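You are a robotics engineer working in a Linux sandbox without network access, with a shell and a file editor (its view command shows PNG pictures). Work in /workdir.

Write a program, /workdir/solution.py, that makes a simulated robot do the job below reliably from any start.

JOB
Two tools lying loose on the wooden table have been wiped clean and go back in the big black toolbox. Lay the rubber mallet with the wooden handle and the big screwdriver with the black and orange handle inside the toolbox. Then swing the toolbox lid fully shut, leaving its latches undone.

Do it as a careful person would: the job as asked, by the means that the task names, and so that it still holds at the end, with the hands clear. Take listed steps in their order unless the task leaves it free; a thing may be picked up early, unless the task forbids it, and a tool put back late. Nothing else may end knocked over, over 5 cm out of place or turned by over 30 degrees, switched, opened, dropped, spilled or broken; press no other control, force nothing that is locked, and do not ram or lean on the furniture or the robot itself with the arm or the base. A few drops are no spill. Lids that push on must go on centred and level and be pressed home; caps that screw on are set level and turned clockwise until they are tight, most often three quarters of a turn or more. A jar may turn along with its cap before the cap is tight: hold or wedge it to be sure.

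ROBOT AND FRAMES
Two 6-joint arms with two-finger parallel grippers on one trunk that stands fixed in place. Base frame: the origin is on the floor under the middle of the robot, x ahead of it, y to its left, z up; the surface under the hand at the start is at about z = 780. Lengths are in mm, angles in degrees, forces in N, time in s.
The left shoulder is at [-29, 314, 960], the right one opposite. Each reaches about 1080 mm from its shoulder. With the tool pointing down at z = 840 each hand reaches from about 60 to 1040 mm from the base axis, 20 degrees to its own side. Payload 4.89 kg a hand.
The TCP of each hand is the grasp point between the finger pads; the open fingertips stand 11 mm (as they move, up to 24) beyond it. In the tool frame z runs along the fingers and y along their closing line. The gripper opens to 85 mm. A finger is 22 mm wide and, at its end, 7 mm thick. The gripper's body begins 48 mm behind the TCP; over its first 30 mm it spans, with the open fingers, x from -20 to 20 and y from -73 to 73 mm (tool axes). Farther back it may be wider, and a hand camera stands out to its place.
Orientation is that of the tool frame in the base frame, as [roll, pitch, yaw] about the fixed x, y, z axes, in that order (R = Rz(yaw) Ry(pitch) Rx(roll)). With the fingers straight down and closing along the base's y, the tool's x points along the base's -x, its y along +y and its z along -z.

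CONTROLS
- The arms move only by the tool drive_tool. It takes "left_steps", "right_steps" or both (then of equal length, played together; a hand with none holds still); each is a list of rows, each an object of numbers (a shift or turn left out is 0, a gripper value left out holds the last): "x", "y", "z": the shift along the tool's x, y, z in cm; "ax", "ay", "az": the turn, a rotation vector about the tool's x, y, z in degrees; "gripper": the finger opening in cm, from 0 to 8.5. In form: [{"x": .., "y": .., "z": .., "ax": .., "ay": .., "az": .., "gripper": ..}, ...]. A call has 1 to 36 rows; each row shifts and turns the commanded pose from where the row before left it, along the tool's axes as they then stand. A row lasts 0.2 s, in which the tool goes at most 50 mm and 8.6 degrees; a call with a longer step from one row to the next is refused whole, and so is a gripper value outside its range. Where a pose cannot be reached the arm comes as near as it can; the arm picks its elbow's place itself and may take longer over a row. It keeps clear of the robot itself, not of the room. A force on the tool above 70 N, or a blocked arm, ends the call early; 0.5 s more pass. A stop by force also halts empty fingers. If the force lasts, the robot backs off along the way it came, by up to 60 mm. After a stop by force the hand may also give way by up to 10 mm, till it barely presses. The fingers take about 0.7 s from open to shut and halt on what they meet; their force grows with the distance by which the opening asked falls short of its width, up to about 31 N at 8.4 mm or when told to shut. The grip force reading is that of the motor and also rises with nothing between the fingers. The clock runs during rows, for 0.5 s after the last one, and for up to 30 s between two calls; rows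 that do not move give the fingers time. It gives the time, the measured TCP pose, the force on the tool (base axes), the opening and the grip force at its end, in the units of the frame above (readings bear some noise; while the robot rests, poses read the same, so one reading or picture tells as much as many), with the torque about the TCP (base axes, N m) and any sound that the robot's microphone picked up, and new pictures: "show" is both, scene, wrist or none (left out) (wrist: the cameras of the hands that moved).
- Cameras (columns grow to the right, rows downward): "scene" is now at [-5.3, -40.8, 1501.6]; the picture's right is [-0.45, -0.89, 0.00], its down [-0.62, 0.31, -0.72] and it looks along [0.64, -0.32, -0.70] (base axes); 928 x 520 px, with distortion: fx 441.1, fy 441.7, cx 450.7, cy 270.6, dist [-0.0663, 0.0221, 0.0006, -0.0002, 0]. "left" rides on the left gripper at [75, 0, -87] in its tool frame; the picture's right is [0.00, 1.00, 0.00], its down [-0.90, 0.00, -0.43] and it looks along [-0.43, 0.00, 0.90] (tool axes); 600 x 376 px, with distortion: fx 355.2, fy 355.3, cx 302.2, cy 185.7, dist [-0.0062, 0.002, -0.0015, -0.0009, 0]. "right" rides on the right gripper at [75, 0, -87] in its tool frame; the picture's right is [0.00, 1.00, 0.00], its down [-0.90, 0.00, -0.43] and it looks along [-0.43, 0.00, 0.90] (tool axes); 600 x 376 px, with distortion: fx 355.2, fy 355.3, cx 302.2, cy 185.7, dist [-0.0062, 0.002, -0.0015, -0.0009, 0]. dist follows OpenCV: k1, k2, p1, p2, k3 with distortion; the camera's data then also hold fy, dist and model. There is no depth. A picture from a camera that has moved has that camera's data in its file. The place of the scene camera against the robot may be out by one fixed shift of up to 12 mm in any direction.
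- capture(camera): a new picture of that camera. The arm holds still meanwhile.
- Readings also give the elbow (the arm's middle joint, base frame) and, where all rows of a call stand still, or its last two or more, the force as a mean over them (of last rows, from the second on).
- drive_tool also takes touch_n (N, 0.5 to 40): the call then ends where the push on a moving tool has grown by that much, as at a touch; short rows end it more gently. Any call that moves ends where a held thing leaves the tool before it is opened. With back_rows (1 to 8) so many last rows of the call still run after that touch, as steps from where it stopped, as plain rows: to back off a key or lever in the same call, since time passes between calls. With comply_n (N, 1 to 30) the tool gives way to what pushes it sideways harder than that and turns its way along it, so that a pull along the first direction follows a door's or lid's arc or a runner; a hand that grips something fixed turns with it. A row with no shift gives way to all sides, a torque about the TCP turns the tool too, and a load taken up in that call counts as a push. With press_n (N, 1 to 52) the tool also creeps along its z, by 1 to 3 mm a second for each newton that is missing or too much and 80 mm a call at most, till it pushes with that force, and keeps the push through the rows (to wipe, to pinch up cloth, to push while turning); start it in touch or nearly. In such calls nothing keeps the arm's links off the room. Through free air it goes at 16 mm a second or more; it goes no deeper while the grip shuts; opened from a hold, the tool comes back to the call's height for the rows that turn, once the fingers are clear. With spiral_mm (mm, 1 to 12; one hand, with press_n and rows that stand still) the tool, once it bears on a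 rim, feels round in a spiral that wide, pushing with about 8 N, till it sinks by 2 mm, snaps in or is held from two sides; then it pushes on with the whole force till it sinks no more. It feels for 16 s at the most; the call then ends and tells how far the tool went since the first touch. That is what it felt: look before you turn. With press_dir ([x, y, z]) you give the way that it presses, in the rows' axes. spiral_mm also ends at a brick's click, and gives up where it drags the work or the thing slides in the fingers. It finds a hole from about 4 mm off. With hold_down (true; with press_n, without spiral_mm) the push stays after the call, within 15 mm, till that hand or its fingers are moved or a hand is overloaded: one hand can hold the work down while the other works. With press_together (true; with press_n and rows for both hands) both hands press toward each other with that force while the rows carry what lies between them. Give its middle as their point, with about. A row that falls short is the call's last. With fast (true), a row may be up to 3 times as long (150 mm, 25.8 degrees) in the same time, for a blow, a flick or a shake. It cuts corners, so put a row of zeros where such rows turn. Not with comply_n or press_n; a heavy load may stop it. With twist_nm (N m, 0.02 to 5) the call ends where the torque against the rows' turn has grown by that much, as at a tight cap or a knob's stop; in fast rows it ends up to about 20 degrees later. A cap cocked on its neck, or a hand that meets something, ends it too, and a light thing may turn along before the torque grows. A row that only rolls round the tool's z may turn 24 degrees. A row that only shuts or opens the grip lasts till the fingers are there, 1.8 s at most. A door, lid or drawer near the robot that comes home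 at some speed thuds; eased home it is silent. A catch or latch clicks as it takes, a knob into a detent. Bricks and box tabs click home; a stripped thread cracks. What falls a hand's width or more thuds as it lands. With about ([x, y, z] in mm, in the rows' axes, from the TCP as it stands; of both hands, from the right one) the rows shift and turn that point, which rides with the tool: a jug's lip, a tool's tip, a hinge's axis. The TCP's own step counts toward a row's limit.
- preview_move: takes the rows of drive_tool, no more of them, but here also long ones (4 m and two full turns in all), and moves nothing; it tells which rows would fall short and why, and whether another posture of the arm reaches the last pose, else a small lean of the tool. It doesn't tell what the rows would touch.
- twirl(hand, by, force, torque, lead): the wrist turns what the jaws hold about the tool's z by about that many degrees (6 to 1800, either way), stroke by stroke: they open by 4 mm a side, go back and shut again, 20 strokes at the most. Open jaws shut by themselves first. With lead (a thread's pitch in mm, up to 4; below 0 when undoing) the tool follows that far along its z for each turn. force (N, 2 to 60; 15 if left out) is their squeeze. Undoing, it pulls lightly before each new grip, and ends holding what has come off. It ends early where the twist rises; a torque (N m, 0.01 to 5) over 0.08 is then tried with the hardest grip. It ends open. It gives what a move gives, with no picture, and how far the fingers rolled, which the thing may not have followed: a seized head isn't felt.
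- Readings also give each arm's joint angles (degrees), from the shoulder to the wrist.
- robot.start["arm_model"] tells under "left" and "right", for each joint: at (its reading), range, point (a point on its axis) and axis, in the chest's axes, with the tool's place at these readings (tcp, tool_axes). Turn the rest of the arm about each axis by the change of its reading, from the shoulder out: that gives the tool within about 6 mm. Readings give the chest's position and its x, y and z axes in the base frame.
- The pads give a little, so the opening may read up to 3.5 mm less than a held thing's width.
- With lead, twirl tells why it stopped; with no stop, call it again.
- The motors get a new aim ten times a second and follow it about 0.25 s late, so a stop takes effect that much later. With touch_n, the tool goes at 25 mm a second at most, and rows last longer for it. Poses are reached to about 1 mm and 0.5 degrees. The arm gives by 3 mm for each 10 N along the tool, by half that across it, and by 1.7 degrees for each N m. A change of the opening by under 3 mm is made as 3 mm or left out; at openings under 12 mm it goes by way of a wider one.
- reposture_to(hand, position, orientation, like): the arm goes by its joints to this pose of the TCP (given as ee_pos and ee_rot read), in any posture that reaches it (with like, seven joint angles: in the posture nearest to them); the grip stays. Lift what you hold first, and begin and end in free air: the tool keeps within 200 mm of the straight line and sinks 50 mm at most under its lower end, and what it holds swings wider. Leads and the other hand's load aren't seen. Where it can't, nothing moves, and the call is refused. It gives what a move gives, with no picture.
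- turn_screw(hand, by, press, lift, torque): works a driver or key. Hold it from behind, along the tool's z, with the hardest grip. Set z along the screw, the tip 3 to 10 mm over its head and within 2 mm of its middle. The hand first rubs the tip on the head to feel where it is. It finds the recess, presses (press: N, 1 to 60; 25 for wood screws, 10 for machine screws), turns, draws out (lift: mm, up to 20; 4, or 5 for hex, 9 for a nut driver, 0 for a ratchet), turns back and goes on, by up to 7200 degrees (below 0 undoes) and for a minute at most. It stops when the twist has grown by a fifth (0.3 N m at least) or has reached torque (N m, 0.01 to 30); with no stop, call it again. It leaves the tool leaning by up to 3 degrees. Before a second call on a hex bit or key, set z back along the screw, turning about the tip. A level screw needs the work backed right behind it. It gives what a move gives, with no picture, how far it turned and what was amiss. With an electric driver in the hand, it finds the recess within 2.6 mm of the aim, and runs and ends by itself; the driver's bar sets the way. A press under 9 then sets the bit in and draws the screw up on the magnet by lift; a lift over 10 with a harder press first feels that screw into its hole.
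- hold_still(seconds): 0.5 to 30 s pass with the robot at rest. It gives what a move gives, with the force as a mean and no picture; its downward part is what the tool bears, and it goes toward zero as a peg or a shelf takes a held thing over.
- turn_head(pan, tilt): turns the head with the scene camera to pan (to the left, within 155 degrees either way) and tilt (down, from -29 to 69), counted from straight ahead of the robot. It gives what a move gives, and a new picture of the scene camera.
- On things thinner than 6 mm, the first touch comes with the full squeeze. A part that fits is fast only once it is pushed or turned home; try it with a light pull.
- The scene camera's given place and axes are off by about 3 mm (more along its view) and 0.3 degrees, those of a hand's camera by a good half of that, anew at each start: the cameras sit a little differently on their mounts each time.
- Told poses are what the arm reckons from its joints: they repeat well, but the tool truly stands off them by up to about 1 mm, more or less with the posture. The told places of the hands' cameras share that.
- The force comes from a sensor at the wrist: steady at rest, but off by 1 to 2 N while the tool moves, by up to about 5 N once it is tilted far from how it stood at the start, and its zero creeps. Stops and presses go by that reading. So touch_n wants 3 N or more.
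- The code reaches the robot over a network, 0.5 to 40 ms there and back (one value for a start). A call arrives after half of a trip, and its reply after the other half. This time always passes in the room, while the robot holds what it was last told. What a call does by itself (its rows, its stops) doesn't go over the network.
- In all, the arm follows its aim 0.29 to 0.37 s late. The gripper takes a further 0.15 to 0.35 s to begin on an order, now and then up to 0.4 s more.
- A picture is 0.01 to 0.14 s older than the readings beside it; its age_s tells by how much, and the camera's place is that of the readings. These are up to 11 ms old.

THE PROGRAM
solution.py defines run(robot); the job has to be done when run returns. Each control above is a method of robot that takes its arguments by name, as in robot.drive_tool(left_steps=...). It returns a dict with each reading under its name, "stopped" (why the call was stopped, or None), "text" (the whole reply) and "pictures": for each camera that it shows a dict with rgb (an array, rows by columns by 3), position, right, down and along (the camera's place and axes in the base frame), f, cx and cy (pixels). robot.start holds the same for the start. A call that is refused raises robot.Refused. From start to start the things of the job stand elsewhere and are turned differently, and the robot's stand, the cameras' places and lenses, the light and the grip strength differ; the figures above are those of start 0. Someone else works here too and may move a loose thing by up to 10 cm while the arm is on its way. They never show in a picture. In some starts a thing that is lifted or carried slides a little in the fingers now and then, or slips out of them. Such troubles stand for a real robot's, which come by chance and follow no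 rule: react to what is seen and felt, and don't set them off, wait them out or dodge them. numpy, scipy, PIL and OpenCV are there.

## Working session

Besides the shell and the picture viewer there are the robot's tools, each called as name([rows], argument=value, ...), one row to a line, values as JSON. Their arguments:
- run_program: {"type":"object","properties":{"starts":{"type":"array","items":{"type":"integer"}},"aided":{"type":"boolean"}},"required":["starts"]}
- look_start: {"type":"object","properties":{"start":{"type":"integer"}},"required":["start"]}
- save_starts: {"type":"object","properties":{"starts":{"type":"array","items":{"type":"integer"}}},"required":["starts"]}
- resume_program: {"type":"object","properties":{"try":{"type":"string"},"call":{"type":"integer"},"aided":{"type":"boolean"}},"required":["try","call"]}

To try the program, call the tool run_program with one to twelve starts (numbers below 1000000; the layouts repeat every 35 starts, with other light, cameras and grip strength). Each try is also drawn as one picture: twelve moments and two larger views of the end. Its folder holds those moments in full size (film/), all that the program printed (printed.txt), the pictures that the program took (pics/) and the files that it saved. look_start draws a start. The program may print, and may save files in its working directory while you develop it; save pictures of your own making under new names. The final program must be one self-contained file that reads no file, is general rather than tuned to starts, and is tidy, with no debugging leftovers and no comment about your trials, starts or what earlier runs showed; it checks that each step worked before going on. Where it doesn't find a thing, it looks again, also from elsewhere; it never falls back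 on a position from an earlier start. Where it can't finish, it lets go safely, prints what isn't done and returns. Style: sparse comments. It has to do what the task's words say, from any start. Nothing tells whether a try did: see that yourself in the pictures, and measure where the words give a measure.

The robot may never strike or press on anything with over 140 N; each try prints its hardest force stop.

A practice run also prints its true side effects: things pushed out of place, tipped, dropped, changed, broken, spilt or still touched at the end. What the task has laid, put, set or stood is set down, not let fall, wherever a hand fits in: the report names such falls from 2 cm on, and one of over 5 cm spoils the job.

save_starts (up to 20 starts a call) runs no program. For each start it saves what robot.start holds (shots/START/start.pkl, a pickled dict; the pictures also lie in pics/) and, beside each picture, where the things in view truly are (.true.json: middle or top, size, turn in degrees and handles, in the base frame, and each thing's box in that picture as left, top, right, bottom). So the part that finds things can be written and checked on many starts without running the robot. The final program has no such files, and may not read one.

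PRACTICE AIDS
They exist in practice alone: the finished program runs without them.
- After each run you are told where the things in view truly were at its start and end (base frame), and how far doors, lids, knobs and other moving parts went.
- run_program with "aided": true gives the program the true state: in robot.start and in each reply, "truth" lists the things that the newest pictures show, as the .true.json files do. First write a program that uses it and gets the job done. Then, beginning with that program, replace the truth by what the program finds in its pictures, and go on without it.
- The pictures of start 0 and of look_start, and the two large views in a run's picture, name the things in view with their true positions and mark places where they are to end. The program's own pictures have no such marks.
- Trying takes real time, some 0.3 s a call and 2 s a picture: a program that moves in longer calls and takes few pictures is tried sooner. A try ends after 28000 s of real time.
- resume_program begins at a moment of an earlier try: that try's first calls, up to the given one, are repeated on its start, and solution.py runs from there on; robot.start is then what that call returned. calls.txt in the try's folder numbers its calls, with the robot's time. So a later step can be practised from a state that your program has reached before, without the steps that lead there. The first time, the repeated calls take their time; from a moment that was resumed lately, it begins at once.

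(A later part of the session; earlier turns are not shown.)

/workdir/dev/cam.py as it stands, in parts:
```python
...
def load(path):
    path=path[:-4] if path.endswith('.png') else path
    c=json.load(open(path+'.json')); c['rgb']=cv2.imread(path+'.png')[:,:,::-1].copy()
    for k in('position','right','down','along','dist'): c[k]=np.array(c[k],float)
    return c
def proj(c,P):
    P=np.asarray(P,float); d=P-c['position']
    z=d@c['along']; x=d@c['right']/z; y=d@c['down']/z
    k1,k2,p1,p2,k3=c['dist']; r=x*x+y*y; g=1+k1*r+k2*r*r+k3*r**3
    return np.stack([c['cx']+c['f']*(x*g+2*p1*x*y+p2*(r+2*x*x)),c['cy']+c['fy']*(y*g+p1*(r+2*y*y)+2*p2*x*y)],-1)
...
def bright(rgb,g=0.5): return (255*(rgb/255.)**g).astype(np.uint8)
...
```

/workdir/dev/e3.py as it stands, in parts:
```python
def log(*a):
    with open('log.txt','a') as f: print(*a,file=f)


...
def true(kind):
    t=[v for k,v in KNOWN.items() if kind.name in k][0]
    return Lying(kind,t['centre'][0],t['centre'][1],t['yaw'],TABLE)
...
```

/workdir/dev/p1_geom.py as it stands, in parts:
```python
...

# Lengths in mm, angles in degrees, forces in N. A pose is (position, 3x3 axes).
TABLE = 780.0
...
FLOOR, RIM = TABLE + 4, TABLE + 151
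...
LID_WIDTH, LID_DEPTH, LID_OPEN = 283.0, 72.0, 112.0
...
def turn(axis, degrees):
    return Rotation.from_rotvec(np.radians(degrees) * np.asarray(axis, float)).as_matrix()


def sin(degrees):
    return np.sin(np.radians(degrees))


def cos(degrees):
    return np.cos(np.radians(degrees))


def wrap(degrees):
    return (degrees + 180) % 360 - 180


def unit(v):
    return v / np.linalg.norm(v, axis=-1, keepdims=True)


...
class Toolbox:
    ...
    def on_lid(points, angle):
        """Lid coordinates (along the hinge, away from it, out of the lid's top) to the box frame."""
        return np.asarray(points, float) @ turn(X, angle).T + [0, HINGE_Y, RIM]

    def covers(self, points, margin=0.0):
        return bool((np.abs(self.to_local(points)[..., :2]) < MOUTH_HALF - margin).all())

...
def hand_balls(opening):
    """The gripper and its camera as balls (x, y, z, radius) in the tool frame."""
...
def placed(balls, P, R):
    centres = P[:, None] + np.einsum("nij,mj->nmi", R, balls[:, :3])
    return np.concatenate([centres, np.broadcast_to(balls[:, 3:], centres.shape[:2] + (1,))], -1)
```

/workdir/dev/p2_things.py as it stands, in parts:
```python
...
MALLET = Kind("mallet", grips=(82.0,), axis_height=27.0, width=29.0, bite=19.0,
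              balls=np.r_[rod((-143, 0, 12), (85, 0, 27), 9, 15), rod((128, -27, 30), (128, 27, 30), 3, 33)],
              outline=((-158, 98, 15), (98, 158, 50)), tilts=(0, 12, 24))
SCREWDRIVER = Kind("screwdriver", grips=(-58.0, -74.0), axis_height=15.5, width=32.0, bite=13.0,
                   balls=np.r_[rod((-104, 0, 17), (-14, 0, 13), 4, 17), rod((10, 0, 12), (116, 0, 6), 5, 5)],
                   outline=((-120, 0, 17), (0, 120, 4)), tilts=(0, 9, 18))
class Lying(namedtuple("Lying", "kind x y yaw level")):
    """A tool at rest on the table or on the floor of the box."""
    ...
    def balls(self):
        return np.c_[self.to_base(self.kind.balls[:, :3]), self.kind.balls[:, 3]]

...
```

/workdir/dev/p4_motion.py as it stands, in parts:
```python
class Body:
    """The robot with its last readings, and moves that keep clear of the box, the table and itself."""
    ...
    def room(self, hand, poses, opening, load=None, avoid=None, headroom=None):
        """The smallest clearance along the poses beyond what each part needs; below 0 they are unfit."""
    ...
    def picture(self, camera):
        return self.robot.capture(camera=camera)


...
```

```bash
cd /workdir; cat > dev/t2.py <<'E'
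import sys,glob,pickle; sys.path.insert(0,'dev'); sys.path.insert(0,'.')
from cam import *; from p1_geom import *; from mont import mont
def avg(files,fn,U,V):
    acc=[]
    for f in files:
        c,K,_=pickle.load(open(f,'rb')); x,y,_=K['toolbox']['top']
        P=fn(*np.meshgrid(U,V))+[x,y,0]; m=proj(c,P).astype(np.float32)
        acc.append(cv2.remap(c['rgb'],m[...,0],m[...,1],cv2.INTER_LINEAR).astype(float))
    return np.mean(acc,0)
def edges(prof,U,n=6):
    g=np.gradient(np.log(prof.mean(-1)+6)); i=[k for k in range(1,len(g)-1) if abs(g[k])>=abs(g[k-1]) and abs(g[k])>abs(g[k+1])]
    i=sorted(sorted(i,key=lambda k:-abs(g[k]))[:n]); return [(float(U[k]),round(float(g[k])*20,1)) for k in i]
box=sorted(glob.glob('runs/00[47]*/p03_box.pkl')); sv=sorted(glob.glob('runs/00[47]*/p02_survey.pkl'))
U=np.arange(-160,160,.5); 
for name,fs in(('box',box),('survey',sv)):
  for z in(931,784):
    a=avg(fs,lambda u,v:np.stack([v,u,0*u+z],-1),U,np.arange(-290,-200,4.)); print(name,z,'y',edges(a.mean(0),U,8))
    W=np.arange(-370,-280,.5); a=avg(fs,lambda u,v:np.stack([u,v,0*u+z],-1),W,np.arange(-90,90,4.)); print(name,z,'x',edges(a.mean(0),W,4))
W=np.arange(270,370,.5)
for z in(931,784):
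    a=avg(box,lambda u,v:np.stack([u,v,0*u+z],-1),W,np.arange(-90,90,4.)); print('far',z,edges(a.mean(0),W,4))
lid=sorted(glob.glob('runs/00[47]*/p*_lidfar.pkl')); ims=[]
for xx in(-334,-318):
    a=avg(lid,lambda u,v:Toolbox.on_lid(np.stack([0*u+xx,v,u],-1),112),np.arange(-20,100,.5),np.arange(310,100,-.5))
    print('lid n',xx,edges(a[180:330].mean(0),np.arange(-20,100,.5),4),'r',edges(a[:,44:56].mean(1),np.arange(310,100,-.5),2),edges(a[:,100:120].mean(1),np.arange(310,100,-.5),2))
    ims.append(bright(a,.5)[:,:,::-1].copy())
a=avg(box,lambda u,v:np.stack([v,u,0*u+931],-1),np.arange(-300,200,1.),np.arange(-400,20,1.)); ims.append(bright(a,.5)[:,:,::-1].copy())
a=avg(sv,lambda u,v:np.stack([v,u,0*u+931],-1),np.arange(-300,200,1.),np.arange(-520,-100,1.)); ims.append(bright(a,.5)[:,:,::-1].copy())
cv2.imwrite('v/a.png',np.hstack(ims))
E
python3 dev/t2.py
```

```text
box 931 y [(-150.5, 2.1), (-136.5, 1.6), (-133.5, -1.9), (-131.0, -2.0), (-86.0, 3.9), (80.5, -3.2), (127.0, 4.0), (136.0, -1.0)]
box 931 x [(-340.0, 1.1), (-336.0, -1.4), (-334.0, 1.0), (-326.0, -1.4)]
box 784 y [(-129.5, -0.2), (-127.5, -0.2), (-124.0, -0.4), (-121.5, -0.2), (-118.5, 2.9), (111.5, -2.5), (118.0, 0.4), (122.0, 0.4)]
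box 784 x [(-315.5, 1.0), (-309.5, -1.0), (-306.5, 0.8), (-296.5, -1.1)]
survey 931 y [(-151.0, 1.7), (-137.5, 1.3), (-130.5, -1.6), (-81.5, 1.0), (95.5, -1.2), (98.0, -1.3), (127.5, 1.6), (135.0, -0.8)]
survey 931 x [(-335.5, 1.4), (-327.5, -0.8), (-305.0, 0.2), (-303.0, 0.3)]
survey 784 y [(-138.5, -0.2), (-118.5, 0.3), (-115.5, 0.2), (111.0, -0.2), (118.5, 0.2), (120.0, 0.2), (122.0, 0.2), (155.5, -0.5)]
survey 784 x [(-327.5, -0.1), (-324.5, -0.1), (-316.0, -0.9), (-314.5, -1.1)]
far 931 []
far 784 [(309.0, 1.3), (318.0, -3.6), (320.0, -4.0), (323.0, -0.4)]
lid n -334 [(2.5, -3.7), (10.5, -4.4), (16.0, 2.1), (65.5, 3.8)] r [(280.0, -1.8), (139.0, -11.4)] [(267.0, -3.4), (138.5, -9.7)]
lid n -318 [(2.0, -3.8), (10.5, -4.0), (16.5, 1.9), (69.5, 3.6)] r [(283.5, -1.8), (132.5, -10.8)] [(270.0, -3.2), (132.0, -10.0)]
```

View /workdir/v/a.png

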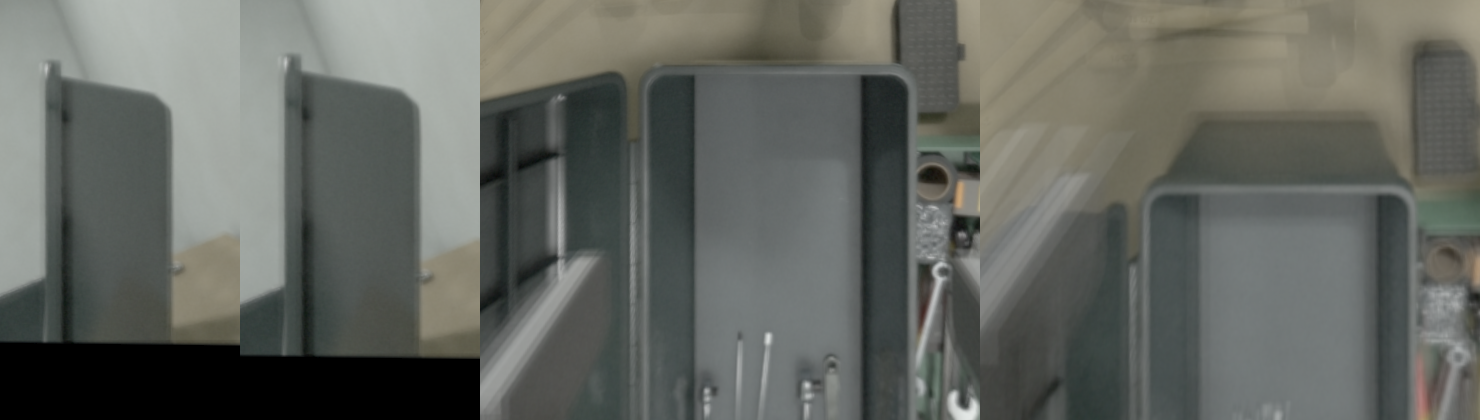

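```bash
cd /workdir; cat > dev/p3_vision.py <<'E'


class View:
    """A picture as log brightness, yellowness and redness, looked up by points in the room."""

    def __init__(self, picture, own_balls):
        self.picture = picture
        self.position = np.array(picture["position"], np.float32)
        self.axes = np.array([picture[k] for k in ("right", "down", "along")], np.float32)
        rgb = cv2.GaussianBlur(picture["rgb"].astype(np.float32), (0, 0), 0.9)
        r, g, b = np.moveaxis(np.log(rgb + 10), -1, 0)
        self.features = np.dstack([(r + g + b) / 3, r - b, r - g])
        hidden = np.zeros(r.shape, np.uint8)
        globe = unit(np.array([d for d in itertools.product((-1, 0, 1), repeat=3) if any(d)], float))
        for ball in own_balls:
            pixels = np.stack(self.project(ball[:3] + 1.15 * ball[3] * globe), -1)
            if (pixels > -5000).all():
                cv2.fillConvexPoly(hidden, cv2.convexHull(pixels.astype(np.int32)), 1)
        self.features[hidden > 0] = np.nan

    def project(self, points):
        c = self.picture
        k1, k2, p1, p2, k3 = map(float, c["dist"])
        x, y, z = np.moveaxis((np.asarray(points, np.float32) - self.position) @ self.axes.T, -1, 0)
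        ahead = z > 5
        z = np.maximum(z, 5)
        x, y = x / z, y / z
        rr = np.minimum(x * x + y * y, 4)
        gain = 1 + rr * (k1 + rr * (k2 + rr * k3))
        x, y = np.clip(x, -4, 4), np.clip(y, -4, 4)
        u = c["cx"] + c["f"] * (x * gain + 2 * p1 * x * y + p2 * (rr + 2 * x * x))
        v = c["cy"] + c["fy"] * (y * gain + 2 * p2 * x * y + p1 * (rr + 2 * y * y))
        return np.where(ahead, u, -9999).astype(np.float32), np.where(ahead, v, -9999).astype(np.float32)

    def sample(self, points):
        """Features at a 2-D array of points; nan where the picture does not show them."""
        return cv2.remap(self.features, *self.project(points), cv2.INTER_LINEAR,
                         borderMode=cv2.BORDER_CONSTANT, borderValue=(np.nan,) * 3)


# An edge of a model: points on it, the way out, how deep the inside goes, and the
# weightings of (inside minus outside) features of which the best one counts.
Edge = namedtuple("Edge", "points outward depth contrasts")
WOOD = [(1.6, 2.0, 0)]
BLACK = [(-1.6, -2.0, 0)]
ORANGE = [(0, 0, 3.0)]
STEEL = [(2.0, -3.0, 0), (-1.2, -3.0, 0)]
LIGHTER = [(3.0, 0, 0)]
DARKER = [(-2.0, 0, 0)]
DIFFERENT = [(3.0, 0, 0), (-3.0, 0, 0), (0, 4.0, 0), (0, -4.0, 0)]


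def edge(start, end, count, outward, depth, contrasts):
    return Edge(np.linspace(start, end, count), np.asarray(outward, float), depth, contrasts)


def both_sides(start, end, count, depth, contrasts):
    return [edge(np.multiply(start, (1, side, 1)), np.multiply(end, (1, side, 1)), count, side * Y, depth, contrasts)
            for side in (-1, 1)]


TOOL_EDGES = {
    MALLET.name: [*both_sides((-145, 15, 13), (-35, 13.5, 20), 6, 12, WOOD),
                  *both_sides((-20, 13.5, 21), (85, 14.5, 27), 6, 12, WOOD),
                  edge((-158, -6, 14), (-158, 6, 14), 3, -X, 30, WOOD),
                  edge((98, -7, 34), (98, 7, 34), 3, X, 30, WOOD),
                  *both_sides((99, 24, 30), (99, 42, 30), 3, 25, BLACK)[:0],
                  *[edge((99, 24 * side, 30), (99, 42 * side, 30), 3, -X, 25, BLACK) for side in (-1, 1)],
                  edge((157, -40, 31), (157, 40, 31), 6, X, 25, BLACK),
                  *both_sides((116, 52, 34), (140, 52, 34), 3, 40, BLACK)],
    SCREWDRIVER.name: [*both_sides((-98, 17, 16), (-58, 17, 15), 5, 9, BLACK + ORANGE),
                       *both_sides((-48, 15.5, 15), (-12, 12.5, 13), 4, 8, BLACK),
                       *both_sides((-112, 13, 17), (-106, 16, 17), 2, 10, ORANGE),
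                       edge((-120, -5, 18), (-120, 5, 18), 3, -X, 9, ORANGE),
                       edge((-101, -9, 28), (-101, 9, 28), 4, X, 9, ORANGE),
                       *both_sides((12, 3.5, 11), (112, 3.5, 6), 8, 3.5, STEEL)]}

BOX_INSIDE = [*both_sides((-280, 115, FLOOR), (40, 115, FLOOR), 16, 30, LIGHTER),
              *[edge((-295, 129 * side, RIM), (200, 129 * side, RIM), 20, -side * Y, 4, LIGHTER) for side in (-1, 1)],
              edge((-326.5, -100, RIM), (-326.5, 100, RIM), 16, X, 4, DIFFERENT),
              edge((-335, -100, RIM), (-335, 100, RIM), 16, -X, 4, DIFFERENT)]
BOX_FOOT = [edge((-318, -100, TABLE), (-318, 100, TABLE), 10, -X, 30, BLACK),
            edge((-314, -116, TABLE + 20), (-322, -128, RIM - 25), 6, -Y, 30, BLACK)]


def lid_edges(angle, near_end_only=False):
    def along(start, end, count, outward):
        return Edge(Toolbox.on_lid(np.linspace(start, end, count), angle), turn(X, angle) @ outward, 25, DARKER)

    near = [along((-318, 90, 69), (-318, 245, 69), 10, Z), along((-318, 274, 20), (-318, 266, 56), 4, Y)]
    if near_end_only:
        return near + [along((-334, 150, 1), (-334, 260, 1), 10, -Z)]
    return near + [along((-280, 283, 5), (300, 283, 5), 14, Y), along((334, 90, 1), (334, 260, 1), 6, X)]


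def match(view, edges, places, gap, level=0.0, softness=1.0):
    """How well each edge fits at each place (x, y, yaw), from -1 to 1, and how much of it is in view."""
    inside = np.concatenate([e.points - e.outward * min(gap, e.depth) for e in edges])
    outside = np.concatenate([e.points + e.outward * gap for e in edges])
    local = np.r_[inside, outside].astype(np.float32)
    bounds = np.cumsum([len(e.points) for e in edges])[:-1]
    fits, seen = [], []
    for chunk in np.array_split(np.asarray(places, np.float32), len(places) // 5000 + 1):
        x, y, c, s = chunk[:, :1], chunk[:, 1:2], cos(chunk[:, 2:]), sin(chunk[:, 2:])
        values = view.sample(np.stack([x + c * local[:, 0] - s * local[:, 1], y + s * local[:, 0] + c * local[:, 1],
                                       0 * x + local[:, 2] + level], -1))
        steps = np.split(values[:, :len(inside)] - values[:, len(inside):], bounds, axis=1)
        scores = [np.tanh(np.max([step @ np.float32(w) for w in e.contrasts], 0) / softness)
                  for e, step in zip(edges, steps)]
        fits.append(np.stack([np.nan_to_num(score).mean(1) for score in scores], 1))
        seen.append(np.stack([np.isfinite(score).mean(1) for score in scores], 1))
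    return np.concatenate(fits), np.concatenate(seen)


def grid(*axes):
    return np.stack(np.meshgrid(*axes, indexing="ij"), -1).reshape(-1, len(axes))


def refine(view, edges, place, gaps_mm, length, level=0.0):
    """Climbs to the best fit near the place, with ever narrower gaps across the edges."""
    offsets = grid(*[np.arange(-3, 4.0)] * 3)
    for gap in gaps_mm:
        places = place + offsets * 0.5 * gap * np.array([1, 1, np.degrees(2 / length)])
        score = match(view, edges, places, gap, level, softness=1.5)[0].mean(1)
        weight = np.exp((score - score.max()) / 0.008)
        place = weight @ places / weight.sum()
    return place


def tool_quality(view, tool, gap=4.0):
    """Mean fit of the tool's outline in view, held down by its worst edges; and the share in view."""
    fit, seen = (a[0] for a in match(view, TOOL_EDGES[tool.kind.name], [tool[1:4]], gap, tool.level))
    shown = np.sort(fit[seen > 0.3] / seen[seen > 0.3])
    return (0.5 * (shown.mean() + shown[:3].mean()) if len(shown) > 3 else -1.0), seen.mean()


def refine_tool(view, tool, gaps_mm=(8, 5, 3, 2)):
    length = tool.kind.outline[-1][1] - tool.kind.outline[0][0]
    x, y, yaw = refine(view, TOOL_EDGES[tool.kind.name], np.array(tool[1:4]), gaps_mm, length, tool.level)
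    return tool._replace(x=x, y=y, yaw=wrap(yaw))


def find_tool(view, kind, box):
    """The best (quality, tool) in the picture, starting from spots in the colour of the tool's handle."""
    xs, ys = np.arange(120, 1350, 4.0), np.arange(-1150, 750, 4.0)
    plan = view.sample(grid(xs, ys, [TABLE + 22]).reshape(len(xs), len(ys), 3))
    colour = plan @ np.float32(WOOD[0] if kind is MALLET else ORANGE[0])
    known = np.isfinite(colour).astype(np.float32)

    def blurred(sigma):
        return cv2.GaussianBlur(np.nan_to_num(colour), (0, 0), sigma) / (cv2.GaussianBlur(known, (0, 0), sigma) + 1e-3)

    spot = (blurred(2.0) - blurred(7.0)) * known
    rows, cols = np.nonzero((spot == cv2.dilate(spot, np.ones((13, 13)))) & (spot > 0.15))
    seeds = np.c_[xs[rows], ys[cols]][np.argsort(-spot[rows, cols])[:60]]
    start, end, _ = kind.outline[0]
    along, yaw = grid(np.arange(start + 9, end - 15, 12.0), np.arange(0, 360, 5.0)).T
    candidates = []
    for seed in seeds:
        level = FLOOR if box is not None and box.covers([*seed, 0]) else TABLE
        places = np.c_[seed[0] - along * cos(yaw), seed[1] - along * sin(yaw), yaw]
        score = match(view, TOOL_EDGES[kind.name], places, 9.0, level)[0].mean(1)
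        candidates.append((score.max(), Lying(kind, *places[score.argmax()], level)))
    best = (-1.0, None)
    for _, tool in sorted(candidates, key=lambda c: -c[0])[:8]:
        tool = refine_tool(view, tool)
        quality, seen = tool_quality(view, tool)
        if seen > 0.6 and quality > best[0]:
            best = (quality, tool)
    return best


def find_box(view):
    """The best (quality, box) in a picture of the whole table, by the dark outline of the open box."""
    edges = BOX_INSIDE[:2] + BOX_FOOT + lid_edges(LID_OPEN)
    places = grid(np.arange(650, 1300, 20.0), np.arange(-800, 400, 20.0), np.arange(-30, 31, 7.5))
    best = (-1.0, None)
    for i in np.argsort(-match(view, edges, places, 25.0)[0].mean(1))[:6]:
        place = refine(view, edges, places[i], (20, 12, 7), 600)
        quality = match(view, edges, [place], 10.0)[0].mean()
        if quality > best[0]:
            best = (quality, Toolbox(*place))
    return best


def refine_box(view, box):
    """(quality, box) from a picture taken above the box's near end."""
    places = box.place + grid(np.arange(-40, 41, 4.0), np.arange(-40, 41, 4.0), np.arange(-6, 6.1, 1))
    place = places[match(view, BOX_INSIDE + BOX_FOOT[:1], places, 6.0)[0].mean(1).argmax()]
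    place = refine(view, BOX_INSIDE, place, (4, 3, 2), 600)
    return match(view, BOX_INSIDE, [place], 3.0)[0].mean(), Toolbox(*place, box.lid)


def lid_angle(view, box):
    """(quality, angle) of the lid from a picture of its near end."""
    angles = np.arange(0, LID_OPEN + 6, 0.25)
    score = np.array([match(view, lid_edges(a, True), [box.place], 3.0, softness=2.0)[0].mean() for a in angles])
    weight = np.exp((score - score.max()) / 0.02)
    return score.max(), weight @ angles / weight.sum()
E
sed -i '/BLACK)\[:0\],/d' dev/p3_vision.py
cat > dev/lib.py <<'E'
import os,pickle,glob,json,sys,time
src=''.join(open(f'/workdir/dev/{n}.py').read() for n in('p1_geom','p2_things','p3_vision','p4_motion'))
exec(compile(src,'lib_src','exec'))
np.set_printoptions(precision=1,suppress=True,linewidth=170)
def wristview(c,opening=85):
    c=dict(c)
    if c['rgb'].shape[1]!=600: return View(c,[])
    A=np.array([c['right'],c['down'],c['along']]); T=np.array([[0,1,0],[-.9034,0,-.4288],[-.4288,0,.9034]])
    R=A.T@T; p=c['position']-R@[75,0,-87]
    return View(c,placed(hand_balls(opening),p[None],R[None])[0])
def truth(K,kind):
    t=[v for k,v in K.items() if (kind.name in k and ('rubber' in k or 'orange flat' in k))]
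    if not t: return None
    t=t[0]; return Lying(kind,t['centre'][0],t['centre'][1],t['yaw'],TABLE if t['centre'][2]<(804 if kind is MALLET else 794.5) else FLOOR)
def err(t,T):
    d=(np.array([t.x-T.x,t.y-T.y,0])@turn(Z,T.yaw))[:2]; return np.r_[d,wrap(t.yaw-T.yaw)]
def shot(s):
    st=pickle.load(open(f'/workdir/shots/{s}/start.pkl','rb')); K={}
    for f in glob.glob(f'/workdir/shots/{s}/pics/*.true.json'):
        for t in json.load(open(f))['things']: K[t['name']]=t
    return st,K
class Fake:
    def __init__(s,st): s.start=st
def draw(view,edges,place,level=0,im=None,col=(0,255,0)):
    if im is None:
        im=(255*(view.picture['rgb']/255.)**.6).astype(np.uint8)[:,:,::-1].copy(); im[np.isnan(view.features[...,0]),0]=160
    for e in edges:
        u,v=view.project(e.points@turn(Z,place[2]).T+[place[0],place[1],level])
        for a,b in zip(u,v): cv2.circle(im,(int(round(a)),int(round(b))),1,col,-1)
    return im
E
cat > dev/t3.py <<'E'
exec(open('dev/lib.py').read())
for s in range(20):
    st,K=shot(s); b=Body(Fake(st)); own=np.r_[b.balls('left'),b.balls('right')]
    box=Toolbox(*K['toolbox']['top'][:2],0); out=f'{s:2d}'
    for cam in('scene','right','left'):
        v=View(st['pictures'][cam],own); t0=time.time()
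        if cam=='scene':
            q,bx=find_box(v); out+=f' box {q:.2f} {bx.place-box.place}'
        for kind in(MALLET,SCREWDRIVER):
            q,t=find_tool(v,kind,box); T=truth(K,kind)
            e=err(t,T) if t else None
            out+=f' |{cam[0]}{kind.name[0]} {q:.2f} '+('-' if t is None else ('ok%d'%np.abs(e).max() if np.abs(e).max()<25 else 'BAD'))
    print(out,f'{time.time()-t0:.1f}s',flush=True)
E
python3 dev/t3.py
```

```text
 0 box 0.54 [ 1.5  6.7 -1.3] |sm 0.46 ok3 |ss 0.37 ok24 |rm 0.58 ok3 |rs 0.51 ok4 |lm 0.33 BAD |ls 0.45 ok21 0.6s
 1 box 0.61 [ 2.3  7.5 -1. ] |sm 0.51 ok2 |ss 0.76 ok1 |rm 0.72 ok1 |rs 0.40 BAD |lm 0.44 BAD |ls 0.28 BAD 0.5s
 2 box 0.62 [-9.2  7.4 -1.8] |sm 0.43 ok6 |ss 0.40 ok10 |rm 0.62 ok6 |rs 0.52 ok3 |lm 0.41 BAD |ls 0.55 ok3 0.6s
 3 box 0.67 [10.8  0.6 -0.7] |sm 0.36 ok2 |ss 0.51 ok8 |rm 0.70 ok2 |rs 0.56 ok6 |lm 0.62 ok10 |ls 0.54 ok8 0.5s
 4 box 0.66 [-3.9 10.8 -1.1] |sm 0.33 BAD |ss 0.37 ok24 |rm 0.68 ok3 |rs 0.63 ok3 |lm 0.33 BAD |ls 0.70 ok6 0.6s
 5 box 0.63 [ 8.5 17.4 -0.5] |sm 0.49 ok10 |ss 0.51 ok6 |rm 0.55 ok2 |rs 0.67 ok5 |lm 0.61 ok4 |ls 0.59 ok4 0.5s
 6 box 0.60 [ 3.6  0.7 -1.2] |sm 0.38 ok5 |ss 0.48 ok5 |rm 0.56 ok2 |rs 0.53 ok2 |lm 0.65 ok3 |ls 0.59 ok6 0.6s
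 7 box 0.61 [ 1.2  3.9 -0.2] |sm 0.50 ok4 |ss 0.65 ok7 |rm 0.73 ok3 |rs 0.66 ok1 |lm 0.27 BAD |ls 0.37 BAD 0.6s
 8 box 0.56 [ 0.8  1.3 -1.6] |sm 0.32 BAD |ss 0.36 BAD |rm 0.77 ok4 |rs 0.29 BAD |lm 0.27 BAD |ls 0.66 ok8 0.7s
 9 box 0.32 [ 0.1 63.5 -8.6] |sm 0.27 BAD |ss 0.68 ok6 |rm 0.56 ok3 |rs 0.37 BAD |lm 0.30 BAD |ls 0.38 BAD 0.7s
10 box 0.63 [ 6.6  7.3 -1.3] |sm 0.40 ok4 |ss 0.57 ok8 |rm 0.61 ok1 |rs 0.29 BAD |lm 0.31 BAD |ls 0.67 ok8 0.7s
11 box 0.64 [-8.4 12.  -1.9] |sm 0.43 ok4 |ss 0.58 ok4 |rm 0.56 ok8 |rs 0.65 ok7 |lm 0.26 BAD |ls 0.66 ok1 0.7s
12 box 0.55 [ 1.1  8.4 -1.6] |sm 0.39 ok1 |ss 0.35 BAD |rm 0.62 ok1 |rs 0.30 BAD |lm 0.19 BAD |ls 0.27 BAD 0.5s
13 box 0.66 [ 4.1 13.2 -1. ] |sm 0.33 ok4 |ss 0.59 ok3 |rm 0.64 ok1 |rs 0.71 ok8 |lm 0.26 BAD |ls 0.59 ok5 0.6s
14 box 0.64 [ 3.7 10.1 -0.9] |sm 0.48 ok5 |ss 0.58 ok5 |rm 0.79 ok2 |rs 0.33 BAD |lm 0.28 BAD |ls 0.59 ok4 0.6s
15 box 0.62 [ 3.6  9.6 -0.6] |sm 0.47 ok3 |ss 0.74 ok3 |rm 0.57 ok4 |rs 0.53 ok2 |lm 0.64 ok12 |ls 0.69 ok2 0.6s
16 box 0.67 [ 2.8 11.3 -1. ] |sm 0.31 BAD |ss 0.57 ok1 |rm 0.69 ok4 |rs 0.52 BAD |lm 0.30 BAD |ls 0.66 ok5 0.6s
17 box 0.66 [ 1.9 10.8 -0.6] |sm 0.36 ok5 |ss 0.39 ok18 |rm 0.60 ok4 |rs 0.35 BAD |lm 0.26 BAD |ls 0.74 ok6 0.6s
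18 box 0.61 [-1.2  8.9 -1.7] |sm 0.33 BAD |ss 0.56 ok2 |rm 0.52 ok3 |rs 0.67 ok6 |lm 0.25 BAD |ls 0.38 ok14 0.7s
19 box 0.71 [-0.2 10.3 -0.9] |sm 0.50 ok7 |ss 0.80 ok11 |rm 0.67 ok1 |rs 0.73 ok3 |lm 0.25 BAD |ls 0.31 BAD 0.7s
```

```bash
cd /workdir && ls && cat dev/p1_geom.py
```

```text
dev
mont.py
pics
runs
shots
solution.py
start0
summ.py
v
"""Lays the mallet and the screwdriver in the toolbox, then swings its lid shut."""
import itertools
from collections import namedtuple

import cv2
import numpy as np
from scipy.spatial.transform import Rotation

# Lengths in mm, angles in degrees, forces in N. A pose is (position, 3x3 axes).
TABLE = 780.0
X, Y, Z = np.eye(3)
OPEN = 85.0

# Toolbox frame: x along its length, hinge on the -y side, origin under its middle.
FLOOR, RIM = TABLE + 4, TABLE + 151
FLOOR_HALF = np.array([305.0, 114.0])
MOUTH_HALF = np.array([325.0, 129.0])
RIM_HALF = np.array([334.0, 138.0])
HINGE_Y = -145.0
LID_WIDTH, LID_DEPTH, LID_OPEN = 283.0, 72.0, 112.0


class GiveUp(Exception):
    pass


def turn(axis, degrees):
    return Rotation.from_rotvec(np.radians(degrees) * np.asarray(axis, float)).as_matrix()


def sin(degrees):
    return np.sin(np.radians(degrees))


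def cos(degrees):
    return np.cos(np.radians(degrees))


def wrap(degrees):
    return (degrees + 180) % 360 - 180


def unit(v):
    return v / np.linalg.norm(v, axis=-1, keepdims=True)


def pointing_down(heading=180.0, pitch=0.0, roll=0.0):
    """Tool axes with the fingers down and the hand camera toward the heading."""
    return turn(Z, heading) @ turn(X, 180 + roll) @ turn(Y, pitch)


def heading_of(axes):
    return np.degrees(np.arctan2(axes[1, 0], axes[0, 0]))


def fingertip(opening):
    """How far the fingertips stand beyond the TCP."""
    return np.interp(opening, [20, 35, 50, 65, OPEN], [24.5, 24, 22, 18.5, 11])


def interpolate(poses, step, twist):
    """Positions and axes along a polyline of poses, with the steps counted in units of step or twist."""
    P = np.array([p for p, _ in poses])
    turns = [Rotation.from_matrix(a[1].T @ b[1]).as_rotvec() for a, b in zip(poses, poses[1:])]
    turns = np.array(turns)
    cost = np.maximum(np.linalg.norm(np.diff(P, axis=0), axis=1) / step,
                      np.degrees(np.linalg.norm(turns, axis=1)) / twist) + 1e-6
    ends = np.r_[0, np.cumsum(cost)]

    def at(s):
        i = np.clip(np.searchsorted(ends, s) - 1, 0, len(cost) - 1)
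        f = ((s - ends[i]) / cost[i])[:, None]
        axes = np.array([poses[k][1] for k in i]) @ Rotation.from_rotvec(turns[i] * f).as_matrix()
        return P[i] + f * (P[i + 1] - P[i]), axes

    return at, ends[-1]


def solid_distance(excess):
    """Signed distance to a block, from how far a point lies beyond it along each axis."""
    return np.linalg.norm(np.maximum(excess, 0), axis=-1) + np.minimum(excess.max(-1), 0)


class Toolbox:
    def __init__(self, x, y, yaw, lid=LID_OPEN):
        self.place = np.array([x, y, yaw], float)
        self.origin = np.array([x, y, 0.0])
        self.axes = turn(Z, yaw)
        self.yaw, self.lid = yaw, lid

    def to_base(self, points):
        return np.asarray(points, float) @ self.axes.T + self.origin

    def to_local(self, points):
        return (np.asarray(points, float) - self.origin) @ self.axes

    @staticmethod
    def on_lid(points, angle):
        """Lid coordinates (along the hinge, away from it, out of the lid's top) to the box frame."""
        return np.asarray(points, float) @ turn(X, angle).T + [0, HINGE_Y, RIM]

    def covers(self, points, margin=0.0):
        return bool((np.abs(self.to_local(points)[..., :2]) < MOUTH_HALF - margin).all())

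    def distance(self, points):
        local = self.to_local(points)
        flat, z = np.abs(local[..., :2]), local[..., 2:]
        inner = FLOOR_HALF + (MOUTH_HALF - FLOOR_HALF) * np.clip((z - FLOOR) / (RIM - FLOOR), 0, 1)
        ring = np.maximum(solid_distance(flat - RIM_HALF), (inner - flat).min(-1))
        walls = solid_distance(np.stack([ring, z[..., 0] - RIM], -1))
        half = np.array([RIM_HALF[0], LID_WIDTH / 2, LID_DEPTH / 2])
        in_lid = (local - [0, HINGE_Y, RIM]) @ turn(X, self.lid) - half * [0, 1, 1]
        return np.minimum(walls, solid_distance(np.abs(in_lid) - half))


def hand_balls(opening):
    """The gripper and its camera as balls (x, y, z, radius) in the tool frame."""
    tip, half = fingertip(opening), opening / 2
    balls = [(0, 0, z, 40) for z in (-88, -115, -145, -180)] + [(50, 0, -105, 22), (78, 0, -97, 29)]
    for side in (-1, 1):
        balls += [(x, side * (half + 3), tip - 5, 5) for x in (-7, 7)]
        balls += [(0, side * (half + 4), tip - 25, 12), (0, side * (half + 12), tip - 48, 16),
                  (0, side * (46 + opening / 10), -62, 20), (0, side * 42, -88, 20)]
    return np.array(balls, float)


def beads(a, b, count, radius):
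    centres = a[:, None] + np.linspace(0, 1, count)[:, None] * (b - a)[:, None]
    return np.concatenate([centres, np.full(centres.shape[:2] + (1,), radius)], -1)


def gaps(a, b):
    """Smallest gap between two sets of balls, for each pose."""
    apart = np.linalg.norm(a[:, :, None, :3] - b[:, None, :, :3], axis=-1)
    return (apart - a[:, :, None, 3] - b[:, None, :, 3]).min((1, 2))


class Arm:
    """Closed-form kinematics of one arm in its elbow-up posture; the left is the right's mirror image."""

    def __init__(self, hand, start):
        model = start["arm_model"][hand]
        point, axis = np.array(model["point"]), np.array(model["axis"])
        self.base = point[0] + start["chest position"]
        self.mirror = np.array([1, axis[0][2], 1.0])
        self.limits = np.delete(np.array(model["range"]), 2, axis=0)
        self.upper = np.linalg.norm(np.cross(point[3] - point[1], axis[1]))
        self.fore = np.linalg.norm(np.cross(point[4] - point[3], axis[1]))
        self.offset = abs((point[5] - point[0]) @ axis[1])
        self.wrist = abs((point[6] - point[5]) @ axis[5])
        self.tool = abs((model["tcp"] - point[5]) @ axis[6])

    def solve(self, P, R):
        """Joint angles (nan out of reach) and the balls of the arm's inner and outer links."""
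        def dot(a, b):
            return (a * b).sum(-1)

        tool_x, tool_z = R[:, :, 0] * self.mirror, R[:, :, 2] * self.mirror
        centre = (P - self.base) * self.mirror - self.tool * tool_z
        with np.errstate(invalid="ignore", divide="ignore"):
            pan = np.arctan2(centre[:, 1], centre[:, 0]) - np.arcsin(self.offset / np.hypot(*centre[:, :2].T))
            u = np.stack([np.cos(pan), np.sin(pan), 0 * pan], -1)
            v = np.cross(Z, u)
            link = unit(np.cross(tool_z, v))
            lean = np.arctan2(-link[:, 2], dot(link, u))
            wrist = centre - self.wrist * link - self.offset * v
            out, up = dot(wrist, u), wrist[:, 2]
            bend = np.arccos((out ** 2 + up ** 2 - self.upper ** 2 - self.fore ** 2) / (2 * self.upper * self.fore))
            lift = np.arctan2(out, up) - np.arctan2(self.fore * np.sin(bend), self.upper + self.fore * np.cos(bend))
            spin = np.arctan2(-dot(tool_x, np.cross(tool_z, link)), -dot(tool_x, link))
            joints = np.degrees(np.stack([pan, lift, bend, lift + bend - lean, np.arccos(dot(tool_z, v)), spin], -1))
        elbow = self.upper * (np.sin(lift)[:, None] * u + np.cos(lift)[:, None] * Z)
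        root, side = 0 * u, self.offset * v
        inner = np.concatenate([beads(root - 130 * Z, root + 10 * Z, 4, 64), beads(50 * v, 155 * v, 3, 62),
                                beads(side, side + elbow, 9, 50), beads(elbow + 15 * v, elbow + 145 * v, 3, 58)], 1)
        outer = np.concatenate([beads(elbow, wrist, 10, 39), beads(wrist - 20 * v, wrist + side, 5, 41),
                                beads(wrist + side - 15 * link, centre, 4, 41),
                                beads(centre - 20 * tool_z, centre + 40 * tool_z, 3, 41)], 1)
        for balls in (inner, outer):
            balls[..., :3] = balls[..., :3] * self.mirror + self.base
        return joints, inner, outer

    def within_limits(self, joints):
        with np.errstate(invalid="ignore"):
            inside = ((joints > self.limits[:, 0] + 3) & (joints < self.limits[:, 1] - 3)).all(-1)
            return inside & (joints[:, 2] > 18) & (np.abs(joints[:, 4] - 90) < 75)


def placed(balls, P, R):
    centres = P[:, None] + np.einsum("nij,mj->nmi", R, balls[:, :3])
    return np.concatenate([centres, np.broadcast_to(balls[:, 3:], centres.shape[:2] + (1,))], -1)
```

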